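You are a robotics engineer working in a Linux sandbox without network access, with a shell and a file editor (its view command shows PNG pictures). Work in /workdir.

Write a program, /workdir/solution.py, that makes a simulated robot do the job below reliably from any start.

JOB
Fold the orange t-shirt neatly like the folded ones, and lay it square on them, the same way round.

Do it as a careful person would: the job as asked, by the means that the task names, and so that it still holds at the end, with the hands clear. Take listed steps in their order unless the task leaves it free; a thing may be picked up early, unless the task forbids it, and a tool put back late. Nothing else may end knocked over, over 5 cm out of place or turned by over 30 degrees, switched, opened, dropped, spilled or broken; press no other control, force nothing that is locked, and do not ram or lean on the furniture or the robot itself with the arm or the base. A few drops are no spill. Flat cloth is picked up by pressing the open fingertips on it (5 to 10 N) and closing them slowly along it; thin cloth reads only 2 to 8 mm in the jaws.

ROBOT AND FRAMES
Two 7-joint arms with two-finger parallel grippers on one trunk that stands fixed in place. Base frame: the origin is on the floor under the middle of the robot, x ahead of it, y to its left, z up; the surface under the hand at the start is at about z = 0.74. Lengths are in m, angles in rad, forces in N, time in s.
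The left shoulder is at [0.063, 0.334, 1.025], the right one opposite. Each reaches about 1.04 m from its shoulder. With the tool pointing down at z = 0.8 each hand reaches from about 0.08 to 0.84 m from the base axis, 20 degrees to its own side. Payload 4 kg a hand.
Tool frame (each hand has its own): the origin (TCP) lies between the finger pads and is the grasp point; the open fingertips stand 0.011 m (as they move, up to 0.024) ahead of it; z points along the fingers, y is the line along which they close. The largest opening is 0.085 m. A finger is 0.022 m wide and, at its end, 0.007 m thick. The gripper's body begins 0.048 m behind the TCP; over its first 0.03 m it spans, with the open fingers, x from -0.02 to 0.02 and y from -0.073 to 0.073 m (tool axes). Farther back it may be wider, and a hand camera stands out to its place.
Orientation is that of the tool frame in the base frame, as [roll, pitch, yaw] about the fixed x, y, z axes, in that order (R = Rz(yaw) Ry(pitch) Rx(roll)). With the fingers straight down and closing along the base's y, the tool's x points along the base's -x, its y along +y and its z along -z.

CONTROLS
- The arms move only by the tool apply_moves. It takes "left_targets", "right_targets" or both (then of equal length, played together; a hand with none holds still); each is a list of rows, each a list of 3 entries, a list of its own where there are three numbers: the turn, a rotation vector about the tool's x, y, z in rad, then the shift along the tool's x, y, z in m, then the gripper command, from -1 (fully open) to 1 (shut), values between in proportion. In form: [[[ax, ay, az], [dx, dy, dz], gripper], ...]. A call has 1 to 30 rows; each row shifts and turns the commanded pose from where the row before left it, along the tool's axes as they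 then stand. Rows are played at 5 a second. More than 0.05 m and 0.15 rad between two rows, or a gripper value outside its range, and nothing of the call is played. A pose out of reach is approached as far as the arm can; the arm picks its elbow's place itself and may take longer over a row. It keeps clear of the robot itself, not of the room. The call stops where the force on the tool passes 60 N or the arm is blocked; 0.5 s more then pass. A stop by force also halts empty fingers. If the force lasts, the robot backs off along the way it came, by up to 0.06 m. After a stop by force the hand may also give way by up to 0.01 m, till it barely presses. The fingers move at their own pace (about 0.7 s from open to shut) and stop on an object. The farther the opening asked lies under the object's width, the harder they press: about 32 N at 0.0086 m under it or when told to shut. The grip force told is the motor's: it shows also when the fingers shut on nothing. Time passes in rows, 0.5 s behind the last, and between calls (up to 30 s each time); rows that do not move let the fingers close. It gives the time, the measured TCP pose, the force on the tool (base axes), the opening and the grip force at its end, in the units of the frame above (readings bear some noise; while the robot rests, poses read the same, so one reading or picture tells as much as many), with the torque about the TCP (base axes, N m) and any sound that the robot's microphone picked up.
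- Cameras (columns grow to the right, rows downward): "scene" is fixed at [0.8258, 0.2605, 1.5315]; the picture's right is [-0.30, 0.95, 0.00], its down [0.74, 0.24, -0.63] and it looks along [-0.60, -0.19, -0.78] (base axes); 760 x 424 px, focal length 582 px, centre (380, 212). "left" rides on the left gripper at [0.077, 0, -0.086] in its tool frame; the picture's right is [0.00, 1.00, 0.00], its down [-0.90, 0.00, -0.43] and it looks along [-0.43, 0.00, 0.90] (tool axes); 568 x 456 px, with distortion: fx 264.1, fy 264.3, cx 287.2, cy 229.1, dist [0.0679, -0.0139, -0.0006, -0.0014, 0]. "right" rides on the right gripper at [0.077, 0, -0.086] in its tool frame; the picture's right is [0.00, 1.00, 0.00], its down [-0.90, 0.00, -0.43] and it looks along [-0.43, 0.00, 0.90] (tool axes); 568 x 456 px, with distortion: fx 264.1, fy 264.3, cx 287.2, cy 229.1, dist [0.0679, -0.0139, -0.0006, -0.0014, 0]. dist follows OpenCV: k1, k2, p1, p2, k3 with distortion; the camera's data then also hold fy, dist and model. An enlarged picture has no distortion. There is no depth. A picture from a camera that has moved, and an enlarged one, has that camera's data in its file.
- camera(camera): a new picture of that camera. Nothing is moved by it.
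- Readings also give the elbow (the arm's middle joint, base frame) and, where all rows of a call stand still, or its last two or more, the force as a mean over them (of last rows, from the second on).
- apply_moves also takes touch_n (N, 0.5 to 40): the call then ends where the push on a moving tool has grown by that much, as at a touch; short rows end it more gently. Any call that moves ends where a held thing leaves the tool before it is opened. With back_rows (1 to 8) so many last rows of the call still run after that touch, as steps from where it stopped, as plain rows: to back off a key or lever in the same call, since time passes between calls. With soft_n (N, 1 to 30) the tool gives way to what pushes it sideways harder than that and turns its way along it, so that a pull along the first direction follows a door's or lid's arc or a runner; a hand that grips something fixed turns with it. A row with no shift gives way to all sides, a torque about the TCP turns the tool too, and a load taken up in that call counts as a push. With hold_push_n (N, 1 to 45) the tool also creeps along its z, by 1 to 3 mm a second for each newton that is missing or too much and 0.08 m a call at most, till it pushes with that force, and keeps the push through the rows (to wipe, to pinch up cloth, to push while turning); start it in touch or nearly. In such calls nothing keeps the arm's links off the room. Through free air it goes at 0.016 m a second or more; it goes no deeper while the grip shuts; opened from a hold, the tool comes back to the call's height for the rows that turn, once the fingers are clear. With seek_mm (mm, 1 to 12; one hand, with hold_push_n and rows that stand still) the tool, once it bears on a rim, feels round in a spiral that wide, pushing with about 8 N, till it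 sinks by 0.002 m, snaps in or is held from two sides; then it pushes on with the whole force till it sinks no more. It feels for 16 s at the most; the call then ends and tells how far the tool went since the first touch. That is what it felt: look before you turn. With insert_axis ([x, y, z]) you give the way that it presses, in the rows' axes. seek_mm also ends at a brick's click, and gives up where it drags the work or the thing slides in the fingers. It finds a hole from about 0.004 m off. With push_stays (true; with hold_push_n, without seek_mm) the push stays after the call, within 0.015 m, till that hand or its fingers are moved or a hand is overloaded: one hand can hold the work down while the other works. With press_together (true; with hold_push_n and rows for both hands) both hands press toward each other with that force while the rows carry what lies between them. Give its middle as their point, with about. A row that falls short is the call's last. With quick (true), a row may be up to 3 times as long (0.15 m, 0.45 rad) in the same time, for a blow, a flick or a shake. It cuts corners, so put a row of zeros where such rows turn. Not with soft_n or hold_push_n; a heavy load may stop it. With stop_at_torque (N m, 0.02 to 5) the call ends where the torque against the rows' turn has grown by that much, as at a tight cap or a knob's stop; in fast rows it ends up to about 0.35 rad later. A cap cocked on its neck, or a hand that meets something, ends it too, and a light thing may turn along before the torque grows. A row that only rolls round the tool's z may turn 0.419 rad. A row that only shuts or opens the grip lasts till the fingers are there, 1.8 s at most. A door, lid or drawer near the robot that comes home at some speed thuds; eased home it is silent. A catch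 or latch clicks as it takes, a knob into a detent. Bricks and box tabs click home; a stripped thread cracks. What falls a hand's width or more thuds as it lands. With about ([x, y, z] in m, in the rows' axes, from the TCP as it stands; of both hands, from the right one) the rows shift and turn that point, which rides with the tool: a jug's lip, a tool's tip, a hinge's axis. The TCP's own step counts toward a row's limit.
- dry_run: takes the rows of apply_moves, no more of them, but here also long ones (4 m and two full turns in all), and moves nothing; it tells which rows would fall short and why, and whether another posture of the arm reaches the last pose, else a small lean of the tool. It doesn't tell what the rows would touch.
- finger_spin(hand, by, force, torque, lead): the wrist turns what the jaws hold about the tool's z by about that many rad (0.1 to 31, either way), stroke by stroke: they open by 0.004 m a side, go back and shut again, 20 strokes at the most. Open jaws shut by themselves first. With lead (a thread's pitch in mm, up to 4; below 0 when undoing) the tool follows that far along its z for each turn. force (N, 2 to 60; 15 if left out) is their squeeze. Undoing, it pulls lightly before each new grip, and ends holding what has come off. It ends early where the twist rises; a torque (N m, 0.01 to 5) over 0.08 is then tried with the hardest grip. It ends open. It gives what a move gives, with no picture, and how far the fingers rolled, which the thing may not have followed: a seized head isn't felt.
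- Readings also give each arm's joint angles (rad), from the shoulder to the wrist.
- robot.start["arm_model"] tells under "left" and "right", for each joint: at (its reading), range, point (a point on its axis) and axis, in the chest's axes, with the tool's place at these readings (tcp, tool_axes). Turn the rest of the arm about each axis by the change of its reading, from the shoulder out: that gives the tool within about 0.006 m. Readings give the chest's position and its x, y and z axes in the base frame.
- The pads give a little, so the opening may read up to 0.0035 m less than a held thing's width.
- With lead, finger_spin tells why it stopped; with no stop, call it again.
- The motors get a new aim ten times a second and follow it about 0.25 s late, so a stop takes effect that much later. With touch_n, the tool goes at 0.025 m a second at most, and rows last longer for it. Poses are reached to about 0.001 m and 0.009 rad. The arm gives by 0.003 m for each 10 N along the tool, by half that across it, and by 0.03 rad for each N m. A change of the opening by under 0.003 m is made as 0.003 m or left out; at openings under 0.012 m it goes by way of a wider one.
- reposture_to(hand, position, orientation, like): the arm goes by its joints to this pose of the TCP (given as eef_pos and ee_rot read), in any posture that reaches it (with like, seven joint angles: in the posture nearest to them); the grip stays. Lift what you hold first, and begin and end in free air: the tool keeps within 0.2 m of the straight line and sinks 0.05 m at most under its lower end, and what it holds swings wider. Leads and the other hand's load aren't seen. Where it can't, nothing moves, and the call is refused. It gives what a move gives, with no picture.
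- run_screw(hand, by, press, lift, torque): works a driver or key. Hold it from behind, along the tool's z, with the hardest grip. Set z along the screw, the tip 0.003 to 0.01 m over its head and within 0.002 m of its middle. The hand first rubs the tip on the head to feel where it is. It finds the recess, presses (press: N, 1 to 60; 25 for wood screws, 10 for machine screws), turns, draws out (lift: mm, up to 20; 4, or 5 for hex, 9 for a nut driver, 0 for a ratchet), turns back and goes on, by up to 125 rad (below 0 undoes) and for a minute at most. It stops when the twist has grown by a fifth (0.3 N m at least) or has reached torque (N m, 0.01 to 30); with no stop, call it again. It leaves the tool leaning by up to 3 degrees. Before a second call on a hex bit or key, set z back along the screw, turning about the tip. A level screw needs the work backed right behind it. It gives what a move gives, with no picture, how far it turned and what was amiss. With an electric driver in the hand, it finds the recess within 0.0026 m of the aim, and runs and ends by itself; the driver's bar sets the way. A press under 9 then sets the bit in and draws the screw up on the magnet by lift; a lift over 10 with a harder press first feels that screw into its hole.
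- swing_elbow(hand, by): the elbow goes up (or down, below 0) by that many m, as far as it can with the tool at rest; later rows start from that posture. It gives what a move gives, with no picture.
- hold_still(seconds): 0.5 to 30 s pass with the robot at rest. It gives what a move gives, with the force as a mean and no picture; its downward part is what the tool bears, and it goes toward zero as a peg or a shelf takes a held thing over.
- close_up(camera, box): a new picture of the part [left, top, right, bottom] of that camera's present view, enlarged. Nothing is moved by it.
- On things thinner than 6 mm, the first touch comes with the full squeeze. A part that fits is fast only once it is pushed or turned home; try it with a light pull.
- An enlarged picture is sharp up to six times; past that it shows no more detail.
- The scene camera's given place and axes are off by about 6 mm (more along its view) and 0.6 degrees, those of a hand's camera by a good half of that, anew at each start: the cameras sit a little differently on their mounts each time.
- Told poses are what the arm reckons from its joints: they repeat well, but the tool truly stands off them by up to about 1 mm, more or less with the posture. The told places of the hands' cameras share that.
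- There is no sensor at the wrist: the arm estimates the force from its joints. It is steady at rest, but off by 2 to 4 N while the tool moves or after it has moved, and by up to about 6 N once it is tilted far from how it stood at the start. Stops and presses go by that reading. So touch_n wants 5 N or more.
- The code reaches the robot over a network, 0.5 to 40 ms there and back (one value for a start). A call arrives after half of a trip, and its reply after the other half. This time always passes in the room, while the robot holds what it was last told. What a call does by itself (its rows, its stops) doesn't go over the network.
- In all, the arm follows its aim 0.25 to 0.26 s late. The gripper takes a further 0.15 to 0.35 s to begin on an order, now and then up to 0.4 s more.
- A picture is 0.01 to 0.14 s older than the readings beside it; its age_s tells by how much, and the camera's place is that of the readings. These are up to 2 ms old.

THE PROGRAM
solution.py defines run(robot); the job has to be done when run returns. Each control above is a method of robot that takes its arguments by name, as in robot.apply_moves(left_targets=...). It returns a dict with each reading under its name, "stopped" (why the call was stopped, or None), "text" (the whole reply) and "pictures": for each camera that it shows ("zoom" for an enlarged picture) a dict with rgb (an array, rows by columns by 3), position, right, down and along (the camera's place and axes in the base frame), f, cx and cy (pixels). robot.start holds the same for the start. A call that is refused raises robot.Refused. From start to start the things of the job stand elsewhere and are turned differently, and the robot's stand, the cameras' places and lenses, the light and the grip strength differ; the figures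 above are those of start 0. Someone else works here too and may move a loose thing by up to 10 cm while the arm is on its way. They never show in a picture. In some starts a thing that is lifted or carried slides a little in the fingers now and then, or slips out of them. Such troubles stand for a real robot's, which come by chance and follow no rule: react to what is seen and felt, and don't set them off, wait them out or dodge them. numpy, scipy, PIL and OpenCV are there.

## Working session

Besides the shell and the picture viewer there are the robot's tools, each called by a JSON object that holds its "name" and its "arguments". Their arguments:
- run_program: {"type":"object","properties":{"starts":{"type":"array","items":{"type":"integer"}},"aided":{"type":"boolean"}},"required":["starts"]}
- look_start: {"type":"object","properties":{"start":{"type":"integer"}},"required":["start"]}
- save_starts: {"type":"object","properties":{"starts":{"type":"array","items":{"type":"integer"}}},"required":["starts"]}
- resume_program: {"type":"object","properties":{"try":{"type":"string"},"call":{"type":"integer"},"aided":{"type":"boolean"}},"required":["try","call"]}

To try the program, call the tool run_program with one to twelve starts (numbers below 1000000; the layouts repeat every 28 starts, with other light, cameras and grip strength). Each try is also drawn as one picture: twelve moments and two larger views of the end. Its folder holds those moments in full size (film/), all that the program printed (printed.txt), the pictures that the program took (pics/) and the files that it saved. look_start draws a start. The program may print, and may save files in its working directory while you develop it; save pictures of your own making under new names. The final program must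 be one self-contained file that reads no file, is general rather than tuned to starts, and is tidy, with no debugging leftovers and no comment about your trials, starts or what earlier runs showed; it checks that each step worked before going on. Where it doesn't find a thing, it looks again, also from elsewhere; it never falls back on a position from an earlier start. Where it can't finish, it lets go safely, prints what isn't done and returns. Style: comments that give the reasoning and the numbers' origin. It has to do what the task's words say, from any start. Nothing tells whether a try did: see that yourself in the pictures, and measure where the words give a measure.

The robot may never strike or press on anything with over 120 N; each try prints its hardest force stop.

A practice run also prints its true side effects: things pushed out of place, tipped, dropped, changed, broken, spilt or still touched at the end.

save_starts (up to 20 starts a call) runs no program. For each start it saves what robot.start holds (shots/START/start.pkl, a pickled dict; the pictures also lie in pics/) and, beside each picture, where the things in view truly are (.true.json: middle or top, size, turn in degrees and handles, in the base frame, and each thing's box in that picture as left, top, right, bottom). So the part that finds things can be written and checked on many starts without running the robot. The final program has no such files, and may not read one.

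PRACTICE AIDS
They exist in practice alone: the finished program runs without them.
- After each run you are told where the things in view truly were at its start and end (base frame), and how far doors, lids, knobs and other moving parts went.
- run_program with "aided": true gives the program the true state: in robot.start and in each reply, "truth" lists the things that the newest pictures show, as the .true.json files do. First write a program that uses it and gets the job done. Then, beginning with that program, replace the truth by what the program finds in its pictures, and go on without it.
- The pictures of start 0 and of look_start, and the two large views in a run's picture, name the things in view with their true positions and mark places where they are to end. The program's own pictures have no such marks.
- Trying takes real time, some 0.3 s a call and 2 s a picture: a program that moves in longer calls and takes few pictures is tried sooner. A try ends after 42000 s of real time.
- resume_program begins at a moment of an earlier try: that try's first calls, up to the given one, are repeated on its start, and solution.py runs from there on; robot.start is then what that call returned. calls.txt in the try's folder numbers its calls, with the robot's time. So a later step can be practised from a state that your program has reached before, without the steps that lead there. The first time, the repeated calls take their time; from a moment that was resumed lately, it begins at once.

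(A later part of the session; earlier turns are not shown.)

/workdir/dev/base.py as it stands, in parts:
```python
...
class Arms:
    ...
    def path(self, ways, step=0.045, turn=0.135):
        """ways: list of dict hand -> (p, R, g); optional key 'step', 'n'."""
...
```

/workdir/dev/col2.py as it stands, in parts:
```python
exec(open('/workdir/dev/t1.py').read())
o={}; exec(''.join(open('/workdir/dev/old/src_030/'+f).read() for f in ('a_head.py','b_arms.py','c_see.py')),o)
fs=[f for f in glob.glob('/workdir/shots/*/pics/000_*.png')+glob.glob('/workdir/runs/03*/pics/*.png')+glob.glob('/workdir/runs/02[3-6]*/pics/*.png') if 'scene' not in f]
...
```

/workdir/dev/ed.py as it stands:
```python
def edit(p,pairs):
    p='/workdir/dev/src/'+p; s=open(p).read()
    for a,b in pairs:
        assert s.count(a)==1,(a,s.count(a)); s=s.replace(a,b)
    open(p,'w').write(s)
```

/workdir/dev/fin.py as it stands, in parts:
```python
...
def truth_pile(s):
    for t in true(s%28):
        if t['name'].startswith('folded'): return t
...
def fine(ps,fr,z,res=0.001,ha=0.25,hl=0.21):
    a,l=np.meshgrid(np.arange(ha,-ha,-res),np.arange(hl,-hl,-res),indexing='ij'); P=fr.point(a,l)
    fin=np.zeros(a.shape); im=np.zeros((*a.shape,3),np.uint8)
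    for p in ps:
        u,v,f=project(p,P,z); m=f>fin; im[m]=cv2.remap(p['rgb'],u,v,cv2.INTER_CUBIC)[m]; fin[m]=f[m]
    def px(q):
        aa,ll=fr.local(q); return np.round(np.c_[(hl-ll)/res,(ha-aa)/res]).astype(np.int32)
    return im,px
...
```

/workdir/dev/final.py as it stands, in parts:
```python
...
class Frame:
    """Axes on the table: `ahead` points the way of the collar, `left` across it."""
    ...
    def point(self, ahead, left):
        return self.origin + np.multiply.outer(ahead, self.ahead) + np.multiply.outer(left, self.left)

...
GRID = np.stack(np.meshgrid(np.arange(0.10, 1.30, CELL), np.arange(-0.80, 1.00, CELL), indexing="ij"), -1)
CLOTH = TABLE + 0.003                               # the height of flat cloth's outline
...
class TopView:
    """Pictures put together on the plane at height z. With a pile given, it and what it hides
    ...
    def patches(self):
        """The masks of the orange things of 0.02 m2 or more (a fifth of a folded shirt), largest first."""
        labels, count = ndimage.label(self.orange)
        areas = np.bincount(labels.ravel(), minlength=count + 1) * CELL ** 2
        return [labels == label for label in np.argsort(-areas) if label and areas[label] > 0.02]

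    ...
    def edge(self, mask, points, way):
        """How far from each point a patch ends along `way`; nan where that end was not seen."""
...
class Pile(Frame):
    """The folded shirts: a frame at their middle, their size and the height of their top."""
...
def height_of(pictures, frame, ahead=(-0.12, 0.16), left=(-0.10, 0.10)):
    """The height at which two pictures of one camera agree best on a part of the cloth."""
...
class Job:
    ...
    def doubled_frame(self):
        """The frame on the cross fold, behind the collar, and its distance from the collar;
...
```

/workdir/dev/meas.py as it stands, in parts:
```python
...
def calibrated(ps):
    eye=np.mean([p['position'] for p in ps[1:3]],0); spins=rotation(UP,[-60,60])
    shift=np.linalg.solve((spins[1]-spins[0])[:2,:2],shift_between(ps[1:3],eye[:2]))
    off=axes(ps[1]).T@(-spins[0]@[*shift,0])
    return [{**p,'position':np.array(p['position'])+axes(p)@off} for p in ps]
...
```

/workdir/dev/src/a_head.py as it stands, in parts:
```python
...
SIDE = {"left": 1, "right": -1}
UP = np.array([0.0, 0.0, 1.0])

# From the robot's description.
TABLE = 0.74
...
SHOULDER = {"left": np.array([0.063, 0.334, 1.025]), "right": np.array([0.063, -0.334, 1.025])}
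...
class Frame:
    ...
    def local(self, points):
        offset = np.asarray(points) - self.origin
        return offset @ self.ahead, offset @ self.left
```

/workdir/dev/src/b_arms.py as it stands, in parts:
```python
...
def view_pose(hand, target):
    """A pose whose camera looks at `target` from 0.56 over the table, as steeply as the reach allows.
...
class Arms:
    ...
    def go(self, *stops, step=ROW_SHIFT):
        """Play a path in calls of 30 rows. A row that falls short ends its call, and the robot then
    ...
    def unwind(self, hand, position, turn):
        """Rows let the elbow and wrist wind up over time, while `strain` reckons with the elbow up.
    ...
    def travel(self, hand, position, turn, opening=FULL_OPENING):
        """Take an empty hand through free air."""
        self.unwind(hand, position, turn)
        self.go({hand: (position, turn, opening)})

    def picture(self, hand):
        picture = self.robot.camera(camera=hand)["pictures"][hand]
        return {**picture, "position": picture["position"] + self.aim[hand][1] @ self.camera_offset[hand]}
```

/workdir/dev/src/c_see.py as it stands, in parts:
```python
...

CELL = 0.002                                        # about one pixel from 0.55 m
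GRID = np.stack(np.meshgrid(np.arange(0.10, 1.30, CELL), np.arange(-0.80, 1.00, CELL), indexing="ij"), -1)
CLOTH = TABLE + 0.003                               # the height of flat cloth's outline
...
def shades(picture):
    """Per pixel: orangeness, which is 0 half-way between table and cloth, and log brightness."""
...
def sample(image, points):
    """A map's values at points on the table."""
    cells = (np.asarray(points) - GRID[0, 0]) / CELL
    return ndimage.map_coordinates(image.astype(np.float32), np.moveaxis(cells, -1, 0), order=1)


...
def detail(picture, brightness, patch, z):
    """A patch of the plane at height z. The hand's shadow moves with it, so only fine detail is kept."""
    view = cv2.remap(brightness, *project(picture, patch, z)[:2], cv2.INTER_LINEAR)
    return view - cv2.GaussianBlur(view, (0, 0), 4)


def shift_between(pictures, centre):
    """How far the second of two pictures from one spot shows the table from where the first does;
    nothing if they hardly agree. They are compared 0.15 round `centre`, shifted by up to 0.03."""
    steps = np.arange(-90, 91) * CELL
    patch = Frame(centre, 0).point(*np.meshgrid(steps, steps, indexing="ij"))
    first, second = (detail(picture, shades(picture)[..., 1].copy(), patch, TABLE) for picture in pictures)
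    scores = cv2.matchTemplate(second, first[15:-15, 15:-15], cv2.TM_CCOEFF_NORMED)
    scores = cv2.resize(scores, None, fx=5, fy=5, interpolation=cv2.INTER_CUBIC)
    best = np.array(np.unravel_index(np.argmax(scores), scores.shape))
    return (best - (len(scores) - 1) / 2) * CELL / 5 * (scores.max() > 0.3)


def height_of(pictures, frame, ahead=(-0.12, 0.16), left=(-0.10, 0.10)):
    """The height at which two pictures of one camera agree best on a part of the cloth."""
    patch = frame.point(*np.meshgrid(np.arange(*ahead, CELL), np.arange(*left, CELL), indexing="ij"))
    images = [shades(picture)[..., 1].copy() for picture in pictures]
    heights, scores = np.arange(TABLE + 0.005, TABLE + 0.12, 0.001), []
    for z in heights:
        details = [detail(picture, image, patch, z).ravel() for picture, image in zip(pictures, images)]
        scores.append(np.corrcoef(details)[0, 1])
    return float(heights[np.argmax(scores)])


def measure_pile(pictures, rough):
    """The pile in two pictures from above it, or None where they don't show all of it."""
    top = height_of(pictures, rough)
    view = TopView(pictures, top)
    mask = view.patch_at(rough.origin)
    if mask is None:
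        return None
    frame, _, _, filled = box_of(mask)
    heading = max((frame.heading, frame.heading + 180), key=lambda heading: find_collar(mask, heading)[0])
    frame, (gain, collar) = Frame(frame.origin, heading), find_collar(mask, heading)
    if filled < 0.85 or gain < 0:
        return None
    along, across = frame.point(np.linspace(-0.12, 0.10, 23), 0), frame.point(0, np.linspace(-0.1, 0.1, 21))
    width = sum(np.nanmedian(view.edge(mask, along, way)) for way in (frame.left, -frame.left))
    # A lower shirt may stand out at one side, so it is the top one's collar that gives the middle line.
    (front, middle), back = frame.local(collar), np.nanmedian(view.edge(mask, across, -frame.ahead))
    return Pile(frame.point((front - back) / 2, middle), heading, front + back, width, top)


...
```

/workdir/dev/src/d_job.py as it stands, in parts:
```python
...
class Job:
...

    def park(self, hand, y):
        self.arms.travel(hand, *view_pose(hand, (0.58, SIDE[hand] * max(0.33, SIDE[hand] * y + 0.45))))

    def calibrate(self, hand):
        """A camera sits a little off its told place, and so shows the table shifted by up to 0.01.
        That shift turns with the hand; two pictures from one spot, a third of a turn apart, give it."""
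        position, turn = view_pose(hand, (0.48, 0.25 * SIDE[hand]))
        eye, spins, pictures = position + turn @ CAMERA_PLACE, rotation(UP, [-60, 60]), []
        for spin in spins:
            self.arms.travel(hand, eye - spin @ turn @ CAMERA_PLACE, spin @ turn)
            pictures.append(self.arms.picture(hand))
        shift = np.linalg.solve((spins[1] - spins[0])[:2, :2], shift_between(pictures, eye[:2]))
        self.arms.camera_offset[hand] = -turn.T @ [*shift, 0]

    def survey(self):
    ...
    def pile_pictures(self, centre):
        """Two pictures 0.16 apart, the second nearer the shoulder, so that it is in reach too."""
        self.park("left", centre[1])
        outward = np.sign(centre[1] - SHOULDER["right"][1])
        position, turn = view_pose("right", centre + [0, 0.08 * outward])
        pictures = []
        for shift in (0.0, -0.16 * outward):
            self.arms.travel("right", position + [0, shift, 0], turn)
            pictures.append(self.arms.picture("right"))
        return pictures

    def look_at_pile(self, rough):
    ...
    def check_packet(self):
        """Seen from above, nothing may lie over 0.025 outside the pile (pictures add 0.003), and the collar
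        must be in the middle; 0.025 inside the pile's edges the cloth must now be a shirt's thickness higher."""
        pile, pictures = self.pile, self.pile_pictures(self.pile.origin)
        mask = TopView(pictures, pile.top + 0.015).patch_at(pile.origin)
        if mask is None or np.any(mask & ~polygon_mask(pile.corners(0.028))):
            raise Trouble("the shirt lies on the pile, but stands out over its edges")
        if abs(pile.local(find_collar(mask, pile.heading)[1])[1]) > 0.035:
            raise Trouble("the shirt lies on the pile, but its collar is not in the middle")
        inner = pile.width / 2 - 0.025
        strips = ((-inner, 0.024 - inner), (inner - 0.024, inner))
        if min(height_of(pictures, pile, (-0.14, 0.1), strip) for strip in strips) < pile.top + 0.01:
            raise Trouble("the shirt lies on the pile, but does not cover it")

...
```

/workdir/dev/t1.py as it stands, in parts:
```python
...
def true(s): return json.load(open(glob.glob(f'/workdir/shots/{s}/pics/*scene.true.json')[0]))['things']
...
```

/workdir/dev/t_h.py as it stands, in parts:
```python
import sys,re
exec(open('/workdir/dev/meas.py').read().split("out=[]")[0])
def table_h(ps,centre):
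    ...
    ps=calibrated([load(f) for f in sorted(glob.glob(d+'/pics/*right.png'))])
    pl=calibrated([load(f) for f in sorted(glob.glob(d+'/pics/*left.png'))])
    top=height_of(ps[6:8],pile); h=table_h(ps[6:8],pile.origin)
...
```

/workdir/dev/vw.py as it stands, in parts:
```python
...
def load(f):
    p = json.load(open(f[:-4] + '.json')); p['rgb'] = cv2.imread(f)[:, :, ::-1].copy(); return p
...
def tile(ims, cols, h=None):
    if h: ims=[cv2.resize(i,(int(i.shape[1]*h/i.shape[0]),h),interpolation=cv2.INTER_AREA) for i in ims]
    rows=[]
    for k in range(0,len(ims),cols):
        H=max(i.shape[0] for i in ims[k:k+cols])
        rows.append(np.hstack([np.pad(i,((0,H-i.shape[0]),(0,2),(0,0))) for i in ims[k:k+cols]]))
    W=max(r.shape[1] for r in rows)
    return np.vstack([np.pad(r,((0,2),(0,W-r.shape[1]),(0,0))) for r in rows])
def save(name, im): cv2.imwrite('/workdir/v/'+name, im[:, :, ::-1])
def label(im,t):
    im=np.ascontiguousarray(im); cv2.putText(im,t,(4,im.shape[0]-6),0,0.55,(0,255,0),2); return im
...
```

```bash
cd /workdir; cat runs/038_start3028/pics/033_right.json 2>/dev/null | head -c 900; echo; for s in 3026 3028 3030 3031 3033 3034 3035 3036 3037 3040 3042 3044; do python - <<EOF
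import json,glob
fs=sorted(glob.glob('/workdir/runs/038_start$s/pics/*right.json'))
print($s,[json.load(open(f)).get('age_s') for f in fs[1:]])
EOF
done; sed -n 1,45p runs/038_start3028/calls.txt | cut -c1-150
```

```text
3026 [0.095, 0.096, 0.098, 0.103, 0.097, 0.109, 0.079, 0.09, 0.103, 0.107, 0.099, 0.086, 0.1, 0.104, 0.1, 0.104, 0.099, 0.107, 0.102]
3028 [0.113, 0.118, 0.114, 0.093, 0.109, 0.116, 0.11, 0.102, 0.096, 0.109, 0.101, 0.104, 0.092, 0.106, 0.106, 0.093, 0.114, 0.107, 0.096]
3030 [0.05, 0.026, 0.052, 0.055, 0.026, 0.053, 0.033, 0.039, 0.048, 0.033, 0.024, 0.029, 0.024, 0.05, 0.035, 0.03, 0.038, 0.049, 0.053]
3031 [0.115, 0.096, 0.106, 0.12, 0.114, 0.098, 0.098, 0.121, 0.113, 0.113, 0.117, 0.116, 0.115, 0.113, 0.108, 0.11, 0.095, 0.097, 0.123]
3033 [0.044, 0.045, 0.035, 0.037, 0.046, 0.056, 0.029, 0.048, 0.027, 0.051, 0.045, 0.055, 0.045, 0.025, 0.028, 0.05, 0.048, 0.028, 0.055]
3034 [0.023, 0.027, 0.035, 0.016, 0.023, 0.023, 0.027, 0.029, 0.016, 0.02, 0.032, 0.039, 0.02, 0.03, 0.019, 0.024, 0.031, 0.043, 0.029]
3035 [0.028, 0.049, 0.026, 0.048, 0.035, 0.055, 0.027, 0.051, 0.054, 0.031, 0.028, 0.047, 0.036, 0.042, 0.051, 0.04, 0.055, 0.032, 0.031]
3036 [0.055, 0.051, 0.039, 0.025, 0.041, 0.038, 0.047, 0.043, 0.04, 0.025, 0.027, 0.03, 0.039, 0.043, 0.024, 0.037, 0.035, 0.029, 0.039]
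3037 [0.039, 0.041, 0.037, 0.03, 0.036, 0.029, 0.017, 0.022, 0.036, 0.014, 0.016, 0.025, 0.037, 0.019, 0.038, 0.016, 0.016, 0.022, 0.034]
3040 [0.032, 0.042, 0.033, 0.044, 0.04, 0.023, 0.04, 0.015, 0.033, 0.016, 0.014, 0.034, 0.022, 0.029, 0.046, 0.017, 0.044, 0.016, 0.015]
3042 [0.016, 0.018, 0.03, 0.029, 0.018, 0.021, 0.039, 0.043, 0.021, 0.019, 0.015, 0.032, 0.041, 0.041, 0.027, 0.033, 0.025, 0.036, 0.045]
3044 [0.038, 0.028, 0.052, 0.042, 0.038, 0.045, 0.047, 0.052, 0.049, 0.028, 0.046, 0.027, 0.022, 0.037, 0.053, 0.05, 0.022, 0.026, 0.029]
1 7.0 s reposture_to
2 7.7 s apply_moves
3 13.3 s reposture_to
4 14.0 s apply_moves
5 14.1 s camera
6 17.8 s apply_moves
7 17.9 s camera
8 20.1 s apply_moves
9 20.2 s camera
10 27.5 s reposture_to
11 28.3 s apply_moves
12 28.3 s camera
13 30.6 s apply_moves
14 32.8 s apply_moves
15 32.8 s camera
16 34.5 s apply_moves
17 34.5 s camera
18 37.1 s apply_moves
19 37.2 s camera
20 38.1 s apply_moves
21 38.2 s camera
22 40.5 s apply_moves
23 40.5 s camera
24 42.9 s apply_moves
25 42.9 s camera
26 45.7 s apply_moves
27 47.9 s apply_moves
28 47.9 s camera
29 49.3 s apply_moves
30 49.4 s camera
31 52.1 s apply_moves
32 54.6 s apply_moves
33 54.7 s camera
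34 57.0 s apply_moves
35 57.0 s camera
36 60.1 s apply_moves
37 60.2 s camera
38 64.3 s apply_moves
39 65.6 s apply_moves
40 69.3 s apply_moves
41 70.5 s apply_moves
42 70.5 s camera
43 70.8 s camera
44 76.0 s apply_moves
45 83.5 s apply_moves
```

```bash
cd /workdir; cat > dev/t_h2.py <<'EOF'
import sys,re
exec(open('/workdir/dev/t_h.py').read().split("for d in")[0])
for d in sorted(glob.glob(f'/workdir/runs/{sys.argv[1]}_start*'),key=lambda d:int(d.split('start')[1])):
    s=int(d.split('start')[1])
    P=truth_pile(s); pile=Pile(P['centre'][:2],P['yaw']+90,0.372,0.286,0.779)
    ps=calibrated([load(f) for f in sorted(glob.glob(d+'/pics/*right.png'))])
    tops=[]
    for i in range(6,len(ps)-3):
        if abs(abs(ps[i]['position'][1]-ps[i+1]['position'][1])-0.16)<0.01 and ps[i]['position'][2]>1.1: tops.append(round(height_of(ps[i:i+2],pile,left=(-0.12,0.0)),3))
    print(s,tops,np.round(ps[6]['position'],3),np.round(ps[7]['position'],3))
EOF
python dev/t_h2.py 038
```

```text
3026 [0.775, 0.774, 0.775, 0.776] [ 0.573 -0.439  1.298] [ 0.571 -0.281  1.301]
3028 [0.758, 0.763, 0.766, 0.77] [ 0.485 -0.449  1.3  ] [ 0.49  -0.287  1.298]
3030 [0.773, 0.772, 0.771, 0.772] [ 0.575 -0.231  1.301] [ 0.577 -0.39   1.3  ]
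3031 [0.778, 0.768, 0.777, 0.774] [ 0.533 -0.456  1.299] [ 0.531 -0.297  1.301]
3033 [0.771, 0.771, 0.771, 0.773] [ 0.486 -0.419  1.3  ] [ 0.484 -0.258  1.301]
3034 [0.766, 0.766, 0.765, 0.765] [ 0.563 -0.496  1.298] [ 0.563 -0.34   1.302]
3035 [0.774, 0.779, 0.777, 0.775] [ 0.608 -0.047  1.296] [ 0.607 -0.205  1.298]
3036 [0.764, 0.764, 0.763, 0.761] [ 0.501 -0.492  1.298] [ 0.499 -0.331  1.299]
3037 [0.767, 0.764, 0.765, 0.766] [ 0.618 -0.432  1.299] [ 0.618 -0.277  1.301]
3040 [0.772, 0.77, 0.774, 0.774] [ 0.525 -0.505  1.3  ] [ 0.527 -0.345  1.301]
3042 [0.768, 0.769, 0.769, 0.769] [ 0.565 -0.542  1.299] [ 0.562 -0.382  1.301]
3044 [0.781, 0.783, 0.782, 0.78] [ 0.491 -0.554  1.303] [ 0.493 -0.393  1.299]
```

```bash
cd /workdir; cat > dev/doub2.py <<'EOF'
# doub2.py RUN K [starts]: the K-th look (1 heap, 2 spread, 3 flat, 4 doubled) of runs without a log
import sys,re
exec(open('/workdir/dev/meas.py').read().split("out=[]")[0])
out=[]; K=int(sys.argv[2])
for d in sorted(glob.glob(f'/workdir/runs/{sys.argv[1]}_start*'),key=lambda d:int(d.split('start')[1])):
    s=int(d.split('start')[1])
    if len(sys.argv)>3 and str(s) not in sys.argv[3:]: continue
    P=truth_pile(s); pile=Pile(P['centre'][:2],P['yaw']+90,0.356,0.276,0.773)
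    pl=calibrated([load(f) for f in sorted(glob.glob(d+'/pics/*left.png'))])
    i=len(pl)-4*(5-K); ps=pl[i:i+3]
    j=Job.__new__(Job); j.pile=pile; j.view=TopView(ps,pile=pile); j.shirt=j.view.patches()[0]; j.near=0.2
    if K==4:
        fr,length=j.doubled_frame(); txt='%.3f h %.1f'%(length,fr.heading); c=Frame(fr.point(0.18,0),fr.heading); im,px=fine(ps,c,CLOTH+0.004,0.0015,0.25,0.38)
        sh=j.view.edge(j.shirt,fr.point(0,np.array([0.141,-0.141])),fr.ahead); txt+=' sh %.3f %.3f'%tuple(sh)
        for l in (0.141,-0.141): cv2.polylines(im,[px(fr.point(np.array([0.022,min(sh[0],0.674-length)-0.03]),l))],False,(0,255,255),1)
    else:
        c=Frame(GRID[j.shirt].mean(0),0); im,px=fine(ps,c,CLOTH,0.002,0.42,0.40); txt=''
    print(s,txt); im=np.clip(im*(200/np.percentile(im[...,0],85)),0,255).astype(np.uint8); out.append(label(im,f'{s} '+txt))
save('p.jpg',tile(out,4 if K<4 else 3))
EOF
python dev/doub2.py 038 4
```

```text
3026 0.357 h 0.0 sh 0.320 0.330
3028 0.370 h 0.4 sh 0.337 0.347
3030 0.360 h 0.8 sh 0.327 0.327
3031 0.359 h 0.0 sh 0.325 0.332
3033 0.353 h 0.8 sh 0.319 0.326
3034 0.367 h 1.0 sh 0.327 0.335
3035 0.361 h 0.0 sh 0.327 0.332
3036 0.365 h 0.0 sh 0.321 0.337
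3037 0.347 h 0.0 sh 0.304 0.324
3040 0.359 h -1.8 sh 0.313 0.333
3042 0.365 h -1.0 sh 0.327 0.340
3044 0.362 h 0.0 sh 0.329 0.333
```

View /workdir/v/p.jpg

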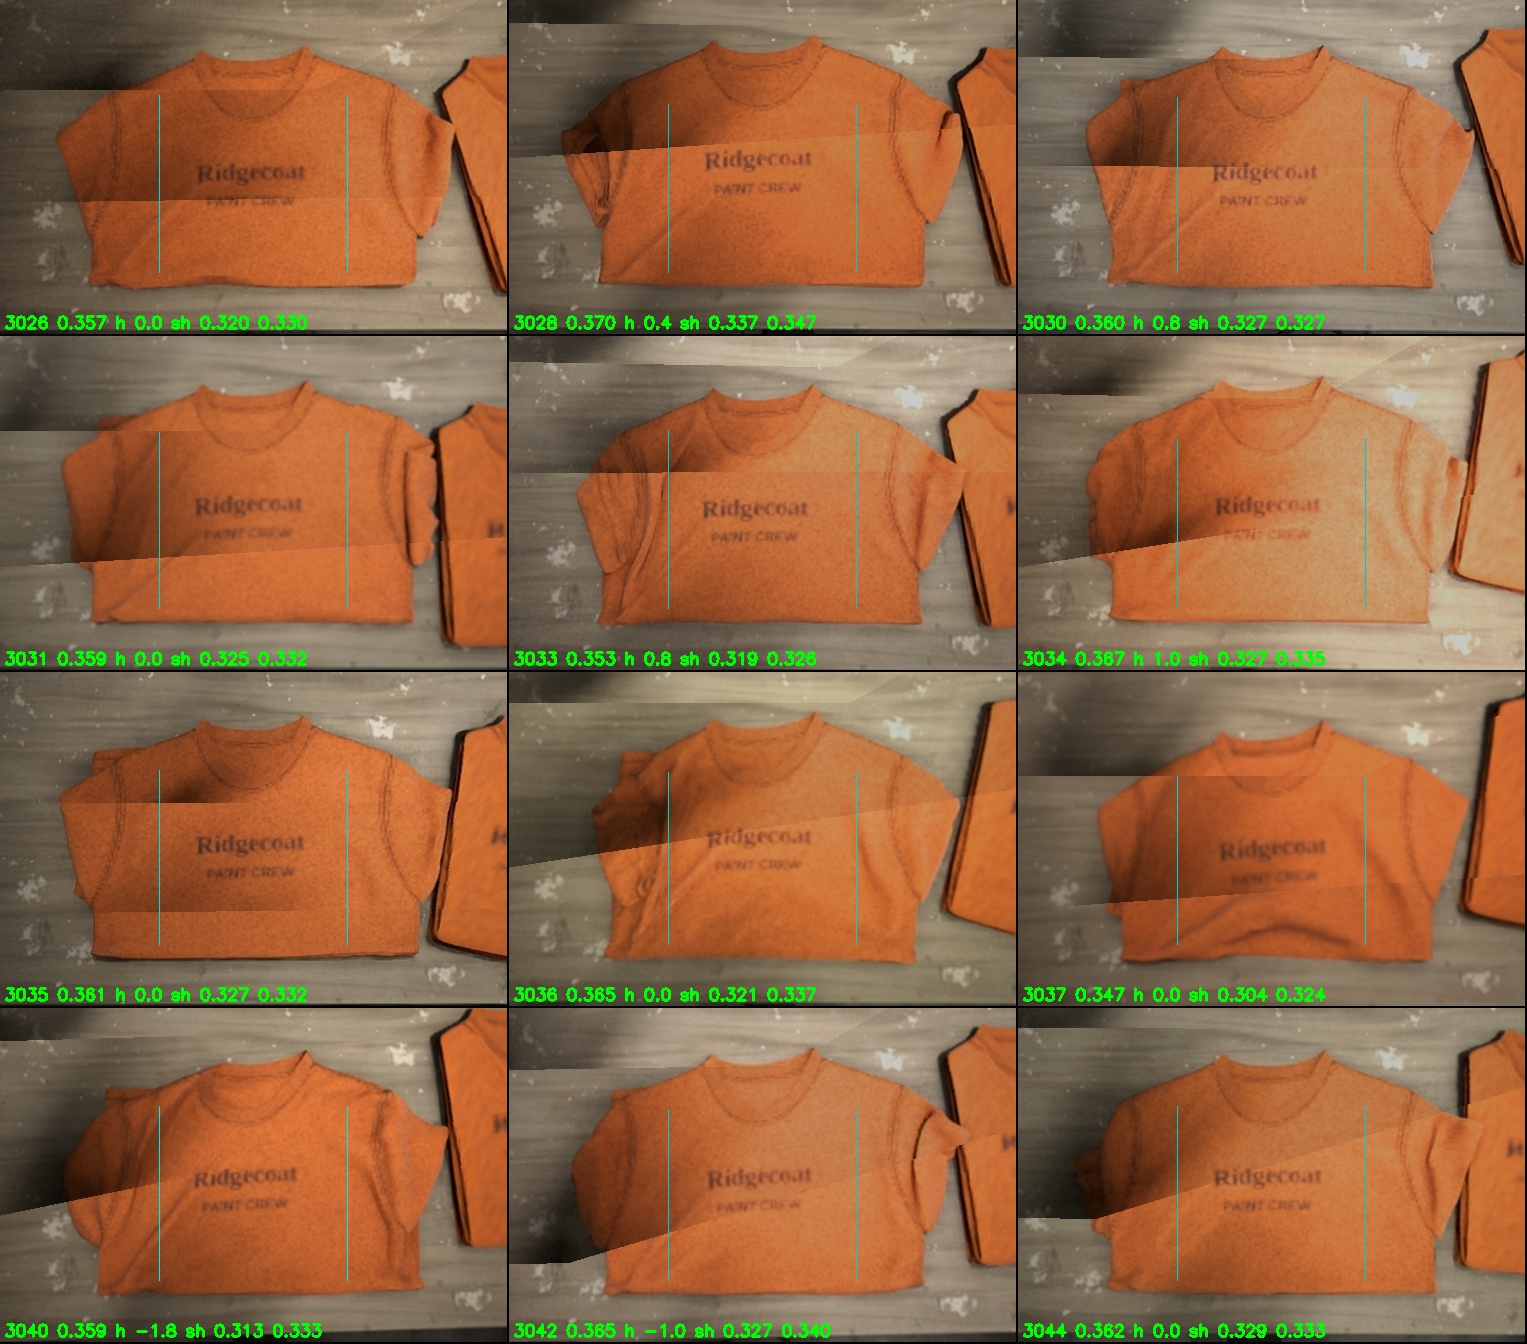

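```bash
cd /workdir; python - <<'EOF'
import json,glob
print(json.dumps(json.load(open(glob.glob('/workdir/shots/3/pics/*scene.true.json')[0])),indent=0)[:1500].replace('\n',' '))
EOF
cat dev/ed.py; cat dev/hooks.py | head -80; cat dev/devrun.py; cat dev/mockall.sh; ls dev
```

```text
{ "time_s": 0.0, "things": [ { "name": "orange t-shirt", "centre": [ 0.537, 0.101, 0.764 ], "corners": [ [ 0.718, 0.151, 0.743 ], [ 0.494, 0.285, 0.742 ], [ 0.309, 0.09, 0.746 ], [ 0.612, -0.116, 0.743 ] ], "top_z": 0.823, "own_corners": [ [ 0.396, 0.212, 0.742 ], [ 0.325, 0.129, 0.755 ], [ 0.567, -0.093, 0.741 ], [ 0.478, 0.197, 0.775 ] ], "lies_open": 0.27, "neck": [ 0.69, 0.081, 0.742 ], "box": [ 336, 240, 570, 424 ] }, { "name": "folded orange t-shirt", "centre": [ 0.581, -0.318, 0.769 ], "size": [ 0.286, 0.372, 0.02 ], "yaw": -87.0, "tilt": 0, "foot_top_z": [ 0.76, 0.779 ], "box": [ 0, 341, 191, 424 ] }, { "name": "folded orange t-shirt", "centre": [ 0.586, -0.323, 0.749 ], "size": [ 0.286, 0.372, 0.02 ], "yaw": -89.0, "tilt": 0, "foot_top_z": [ 0.736, 0.762 ], "box": [ 177, 349, 190, 416 ] } ] }
def edit(p,pairs):
    p='/workdir/dev/src/'+p; s=open(p).read()
    for a,b in pairs:
        assert s.count(a)==1,(a,s.count(a)); s=s.replace(a,b)
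    open(p,'w').write(s)


# ================= development hooks =================
import time as _time, pickle as _pickle
_T0 = _time.time()
def LOG(*a):
    with open('log.txt', 'a') as f: print(*a, file=f)
class Logged:
    def __init__(self, robot):
        self._r = robot; self.start = robot.start; self.Refused = robot.Refused; self.n = 0; self.lastT = None
    def __getattr__(self, name):
        fn = getattr(self._r, name)
        def call(**kw):
            self.n += 1
            try: r = fn(**kw)
            except self.Refused as e:
                LOG('REFUSED', name, str(e)[:200]); raise
            if name in ('camera', 'close_up'): LOG(f'#{self.n} {name} {kw["camera"]}'); return r
            extra = [l[:200] for l in r["text"].split("\n") if not l.startswith(("time:", "left_", "right_", "chest")) and "joints allow" not in l]
            n = len(kw.get('left_targets') or kw.get('right_targets') or [])
            LOG(f"#{self.n} [{_time.time()-_T0:5.0f}s] t={r['time']} {name[:5]}{n}", *[f"{h[0]} {np.round(r[h+'_eef_pos'],3).tolist()} w={r[h+'_gripper_width']} F={np.round(r[h+'_ft_force'],1).tolist()}" for h in HANDS], extra or '')
            LOG('       J', *[np.round(r[h+'_joint angles'],2).tolist() for h in HANDS])
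            for t in r.get('truth', []) or []:
                if isinstance(t, dict) and t['name'] == 'orange t-shirt':
                    s = str({k: v for k, v in t.items() if k not in ('name', 'box')})
                    if s != self.lastT: LOG('       T', s)
                    self.lastT = s
            return r
        return call
IDS = {0: [0.8258, 0.2605, 1.5315], 1: [0.6479, 0.6174, 1.2846], 2: [0.9334, -0.0858, 1.3889], 3: [0.8486, -0.0703, 1.4157], 4: [0.8846, 0.1993, 1.3932], 5: [0.8543, 0.3874, 1.3026], 6: [0.9449, -0.1682, 1.3278], 7: [0.9678, -0.1361, 1.3455], 8: [0.8452, 0.3076, 1.4359], 9: [0.1201, -0.3737, 1.4048], 10: [0.7722, -0.2762, 1.435], 11: [0.6558, -0.3373, 1.3404], 12: [0.8667, -0.2659, 1.3509], 13: [0.7577, 0.3821, 1.4451], 14: [0.8978, -0.1532, 1.3711], 15: [0.8518, 0.0021, 1.5064], 16: [0.7939, 0.2441, 1.4439], 17: [0.8714, 0.2983, 1.3339], 18: [0.7764, -0.2526, 1.5277], 19: [0.1356, 0.799, 1.4776], 20: [0.0984, 0.2656, 1.5024], 21: [0.846, 0.1335, 1.3803], 22: [0.8311, 0.3033, 1.3656], 23: [0.8742, 0.1007, 1.3895], 24: [0.7723, 0.1186, 1.5125], 25: [0.9667, -0.1523, 1.3084], 26: [0.8919, 0.1399, 1.4427], 27: [0.9261, 0.2455, 1.4113]}
def variant(robot):
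    p = np.array(robot.start['pictures']['scene']['position'])
    return min(IDS, key=lambda k: np.linalg.norm(p - IDS[k]))
IDS = {0: [0.544, -0.301, 0.004], 1: [0.534, -0.328, -0.016], 2: [0.58, -0.353, 0.034], 3: [0.581, -0.318, 0.006], 4: [0.488, -0.363, 0.028], 5: [0.515, -0.341, 0.004], 6: [0.578, -0.305, 0.034], 7: [0.539, -0.369, 0.006], 8: [0.524, -0.279, -0.004], 9: [0.489, -0.334, 0.024], 10: [0.571, -0.409, -0.018], 11: [0.615, -0.103, -0.018], 12: [0.505, -0.408, -0.024], 13: [0.618, -0.347, -0.016], 14: [0.53, -0.454, 0.042], 15: [0.604, 0.052, 0.02], 16: [0.531, -0.421, 0.012], 17: [0.469, -0.346, 0.02], 18: [0.564, -0.453, 0.014], 19: [0.524, -0.039, -0.002], 20: [0.497, -0.461, -0.002], 21: [0.507, -0.449, -0.026], 22: [0.5, -0.43, 0.01], 23: [0.5, -0.356, -0.016], 24: [0.501, -0.309, -0.004], 25: [0.56, -0.287, -0.004], 26: [0.567, -0.469, -0.002], 27: [0.505, -0.284, 0.018]}
def layout(job):
    return min(IDS, key=lambda k: np.linalg.norm(np.subtract([*job.pile.origin, job.pile.heading / 500], IDS[k]) + [0.005, 0.005, 0]))
def _wrap(name):
    fn = getattr(Job, name)
    def w(self, *a, **k):
        global STEP
        if name in ('spread', 'lay_flat', 'double', 'fold_onto_pile'): STEP = name
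        LOG('>>', name); r = fn(self, *a, **k)
        if name in ('look_at_pile', 'follow_pile'): LOG('   pile', r, np.round(self.pile.origin, 3), round(self.pile.heading, 1), np.round([self.pile.length, self.pile.width, self.pile.top], 3), 'table', self.near, self.far)
        if name == 'look_at_pile' and r: vary(layout(self))
        if name == 'lies_as_seen': LOG('   seen', r)
        if name == 'take' and STEP == 'fold_onto_pile': LOG('   chosen', *self.ways_tried[-1])
        if name == 'take': LOG('   grasps', {h: (np.round(g.xy, 3).tolist(), round(g.yaw), round(float(np.degrees(np.arccos(min(1, -g.turn[2, 2]))))), round(g.excess, 3)) for h, g in self.grasps.items()})
        if name == 'carry' and STEP in ('fold_onto_pile', 'double'):
            for c in (('scene', 'left', 'right') if STEP != 'double' else ('scene',)): self.arms.robot.camera(camera=c)
        return r
    w.__name__ = name; setattr(Job, name, w)
STEP = None
for _n in ('look_at_pile', 'follow_pile', 'check_packet', 'put_down', 'lies_as_seen', 'take', 'spread', 'lay_flat', 'double', 'fold_onto_pile', 'look', 'carry'): _wrap(_n)
class DevStop(BaseException): pass
_spread, _count = Job.spread, [0]
ROUNDS = 2
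def spread(self):
    _count[0] += 1
    if _count[0] > ROUNDS: raise DevStop()
    return _spread(self)
Job.spread = spread
_run = run
def run(robot):
    r = Logged(robot)
    setup(r)
    try: _run(r)
    except Trouble as e: print('TROUBLE', e); LOG('TROUBLE', e)
    except DevStop: print('TROUBLE dev stop')
#!/bin/bash
cd /workdir/dev
run(){ for s in "$@"; do mkdir -p /tmp/m$s; sed "s#/tmp/mock#/tmp/m$s#g" mock2.py > /tmp/m$s/m.py; echo "$(python /tmp/m$s/m.py $s 2>&1 | grep -v 'does not cover' | grep -v 'call 3[78]' | sed 's/np.float64//g; s/time.*gap//' | cut -c1-150 | tr '\n' ' ') $(grep -E 'option|chosen' /tmp/m$s/log.txt | sed 's/np.float64//g; s/\].*//; s/(0.0), //g; s/\.0)/)/g; s/[][(),]//g' | cut -c10-70 | tr '\n' '|') END $(grep '^   lean' /tmp/m$s/log.txt | awk '{printf "%s %s  ", $(NF-2), $NF}')"; done; }
(run $(seq 0 13) > /tmp/a.txt &  run $(seq 14 27) > /tmp/b.txt; wait); cat /tmp/a.txt /tmp/b.txt
base.py
build.sh
col.py
col2.py
corn.py
dbg2029.py
devrun.py
doub2.py
e1.py
e2.py
e3.py
e4.py
e5.py
e6.py
ed.py
evalset.py
evsum.py
fin.py
fin2.py
final.py
gap.py
hang.py
hm.py
hm2.py
hooks.py
lean.py
lg.sh
look_only.py
m12.py
masks.pkl
meas.py
mkmasks.py
mkset.py
mock.py
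mock2.py
mockall.sh
old
one.py
prof.pkl
prof.py
prof2.py
prof3.py
prof4.py
res.py
scenes.py
set.pkl
show.sh
showset.py
smoke.py
src
stages.py
t1.py
t5.py
t6.py
t_h.py
t_h2.py
top.py
trace.py
var.py
var_cal.py
var_dbg.py
vw.py
```

```bash
cd /workdir; python - <<'EOF'
import sys; sys.path.insert(0,'dev')
from ed import edit
edit('b_arms.py',[('''        """Take an empty hand through free air."""
        self.unwind(hand, position, turn)
        self.go({hand: (position, turn, opening)})
''','''        """Take an empty hand through free air. A row of rest lets it settle, as a picture may be 0.14 s old."""
        self.unwind(hand, position, turn)
        self.go(*[{hand: (position, turn, opening)}] * 2)
''')])
edit('c_see.py',[('''def height_of(pictures, frame, ahead=(-0.12, 0.16), left=(-0.10, 0.10)):
    """The height at which two pictures of one camera agree best on a part of the cloth."""
    patch = frame.point(*np.meshgrid(np.arange(*ahead, CELL), np.arange(*left, CELL), indexing="ij"))
    images = [shades(picture)[..., 1].copy() for picture in pictures]
    heights, scores = np.arange(TABLE + 0.005, TABLE + 0.12, 0.001), []
    for z in heights:
        details = [detail(picture, image, patch, z).ravel() for picture, image in zip(pictures, images)]
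        scores.append(np.corrcoef(details)[0, 1])
    return float(heights[np.argmax(scores)])
''','''def height_of(pictures, patch, lowest=0.005, highest=0.12, where=Ellipsis):
    """The height, within limits over the table, at which two pictures of one camera agree best on a patch."""
    images = [shades(picture)[..., 1].copy() for picture in pictures]
    heights, scores = TABLE + np.arange(lowest, highest, 0.001), []
    for z in heights:
        details = [detail(picture, image, patch, z)[where].ravel() for picture, image in zip(pictures, images)]
        scores.append(np.corrcoef(details)[0, 1])
    return float(heights[np.argmax(scores)])


def table_error(pictures, centre):
    """By how much two pictures of one camera show the bare table too high, round `centre`."""
    patch = Frame(centre, 0).patch((-0.14, 0.22), (-0.35, 0.35))
    views = [TopView([picture]) for picture in pictures]
    bare = ndimage.binary_erosion(np.all([view.seen & ~view.orange for view in views], 0), iterations=12)
    return height_of(pictures, patch, -0.025, 0.025, sample(bare, patch) > 0.5) - TABLE
'''),
('''    steps = np.arange(-90, 91) * CELL
    patch = Frame(centre, 0).point(*np.meshgrid(steps, steps, indexing="ij"))
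''','''    patch = Frame(centre, 0).patch((-0.18, 0.18), (-0.18, 0.18))
'''),
('top = height_of(pictures, rough)','top = height_of(pictures, rough.patch((-0.12, 0.16), (-0.10, 0.10)))'),
('''CELL = 0.002                                        # about one pixel from 0.55 m
''',''),
])
edit('a_head.py',[('''        return offset @ self.ahead, offset @ self.left
''','''        return offset @ self.ahead, offset @ self.left

    def patch(self, ahead, left):
        """A grid of points between two limits each way."""
        return self.point(*np.meshgrid(np.arange(*ahead, CELL), np.arange(*left, CELL), indexing="ij"))
'''),
('''UP = np.array([0.0, 0.0, 1.0])
''','''UP = np.array([0.0, 0.0, 1.0])
CELL = 0.002                                        # of all maps: about one pixel from 0.55 m
''')])
edit('d_job.py',[('''        """A camera sits a little off its told place, and so shows the table shifted by up to 0.01.
        That shift turns with the hand; two pictures from one spot, a third of a turn apart, give it."""
''','''        """A camera sits a little off its told place, and so shows the table up to 0.01 aside and too high or
        low. The shift turns with the hand, so two pictures from one spot, a third of a turn apart, give it."""
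'''),
('''        self.arms.camera_offset[hand] = -turn.T @ [*shift, 0]
''','''        centre = np.array([0.6, 0.25 * SIDE[hand]])
        self.arms.camera_offset[hand] = -turn.T @ [*shift, table_error(self.stereo(hand, centre), centre)]
'''),
('''    def park(self, hand, y):''','''    def stereo(self, hand, centre):
        """Two pictures 0.16 apart, the second nearer the shoulder, so that it is in reach too."""
        outward = np.copysign(1, centre[1] - SHOULDER[hand][1])
        position, turn = view_pose(hand, centre + [0, 0.08 * outward])
        pictures = []
        for shift in (0.0, -0.16 * outward):
            self.arms.travel(hand, position + [0, shift, 0], turn)
            pictures.append(self.arms.picture(hand))
        return pictures

    def park(self, hand, y):'''),
('''        """Two pictures 0.16 apart, the second nearer the shoulder, so that it is in reach too."""
        self.park("left", centre[1])
        outward = np.sign(centre[1] - SHOULDER["right"][1])
        position, turn = view_pose("right", centre + [0, 0.08 * outward])
        pictures = []
        for shift in (0.0, -0.16 * outward):
            self.arms.travel("right", position + [0, shift, 0], turn)
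            pictures.append(self.arms.picture("right"))
        return pictures
''','''        self.park("left", centre[1])
        return self.stereo("right", centre)
'''),
('height_of(pictures, pile, (-0.14, 0.1), strip)','height_of(pictures, pile.patch((-0.14, 0.1), strip))'),
])
EOF
cat > dev/t_h3.py <<'EOF'
import sys,re,time
exec(open('/workdir/dev/meas.py').read().split("out=[]")[0])
for d in sorted(glob.glob(f'/workdir/runs/{sys.argv[1]}_start*'),key=lambda d:int(d.split('start')[1])):
    s=int(d.split('start')[1])
    P=truth_pile(s); pile=Pile(P['centre'][:2],P['yaw']+90,0.372,0.286,0.779)
    ps=calibrated([load(f) for f in sorted(glob.glob(d+'/pics/*right.png'))])
    top=height_of(ps[6:8],pile.patch((-0.12,0.16),(-0.1,0.1))); t=time.time(); e=table_error(ps[6:8],np.array([0.6,pile.origin[1]]))
    print(s,'%.3f %.3f -> %.3f'%(top,e,top-e),'%.1f s'%(time.time()-t), np.round(shift_between(ps[1:3],np.array(ps[1]['position'][:2])),4))
EOF
python dev/t_h3.py 038; cat dev/corn.py; cat dev/var_cal.py
```

```text
3026 0.774 0.001 -> 0.773 0.9 s [ 0.     -0.0004]
3028 0.759 -0.022 -> 0.781 0.8 s [0.0004 0.    ]
3030 0.773 0.000 -> 0.773 0.8 s [0.0004 0.0004]
3031 0.778 0.003 -> 0.775 0.8 s [0. 0.]
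3033 0.771 -0.004 -> 0.775 0.8 s [0.     0.0004]
3034 0.767 -0.009 -> 0.776 0.8 s [ 0.0008 -0.0008]
3035 0.775 -0.003 -> 0.778 0.8 s [ 0.0004 -0.0004]
3036 0.764 -0.007 -> 0.771 0.8 s [0.     0.0004]
3037 0.768 -0.004 -> 0.772 0.8 s [0.     0.0004]
3040 0.773 -0.003 -> 0.776 0.8 s [ 0.0004 -0.0004]
3042 0.768 -0.004 -> 0.772 0.8 s [ 0.0004 -0.0004]
3044 0.780 0.007 -> 0.773 0.8 s [0.     0.0004]
# corn.py RUN...: the packet's true corners in the true pile's frame (mm; the pile's box is +-186 by +-143)
import sys,re,ast
exec(open('/workdir/dev/fin.py').read().split("if __name__")[0])
for run in sys.argv[1:]:
  for d in sorted(glob.glob(f'/workdir/runs/{run}_start*'),key=lambda d:int(d.split('start')[1])):
    s=int(d.split('start')[1]); T=open(d+'/log.txt').read()
    if 'check_packet' not in T: continue
    P=truth_pile(s); fr=Frame(P['centre'][:2],P['yaw']+90)
    t=ast.literal_eval([l for l in T.split('\n') if l.startswith('       T')][-1].strip()[2:])
    c=np.array(fr.local(np.array(t['corners'])[:,:2])).T*1000
    o={(a>0,l>0):f'({a:4.0f},{l:4.0f})' for a,l in c}
    f=lambda p:'(%4.0f,%4.0f)'%tuple(np.array(fr.local(np.array(p[:2])))*1000)
    g=re.findall(r"grasps (.*)",T)[-1]; g=re.findall(r"\], (-?\d+), (\d+)",g)
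    print(run,str(s).rjust(4),re.findall('chosen (.*)',T)[-1].rjust(8),'FL',o.get((True,True)),'FR',o.get((True,False)),'NL',o.get((False,True)),'NR',o.get((False,False)),'neck',f(t['neck']),'mid',f(t['centre']),'top',t['top_z'],g,'mine',f(pile_from_log(d).origin))
def setup(robot): pass
def vary(v): pass
_cal = Job.calibrate
_sb = shift_between
def shift_between(pictures, centre):
    steps = np.arange(-90, 91) * CELL
    patch = Frame(centre, 0).point(*np.meshgrid(steps, steps, indexing="ij"))
    first, second = (detail(picture, shades(picture)[..., 1].copy(), patch, TABLE) for picture in pictures)
    sc = cv2.matchTemplate(second, first[15:-15, 15:-15], cv2.TM_CCOEFF_NORMED)
    s = _sb(pictures, centre); print('score', round(float(sc.max()), 2), np.round(s * 1000, 1), end=' ')
    return s
def calibrate(self, hand):
    _cal(self, hand); print(hand, 'offset', np.round(tool(0, 9) @ self.arms.camera_offset[hand] * 1000, 1))
Job.calibrate = calibrate
def do(self):
    self.survey(); p = self.pile; v = IDS[layout(self)]; T = Frame(v[:2], v[2] * 500)
    print('pile', np.round(np.array([*T.local(p.origin), p.length, p.width, p.top]) * 1000, 1), round(p.heading - T.heading, 1))
Job.do = do
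```

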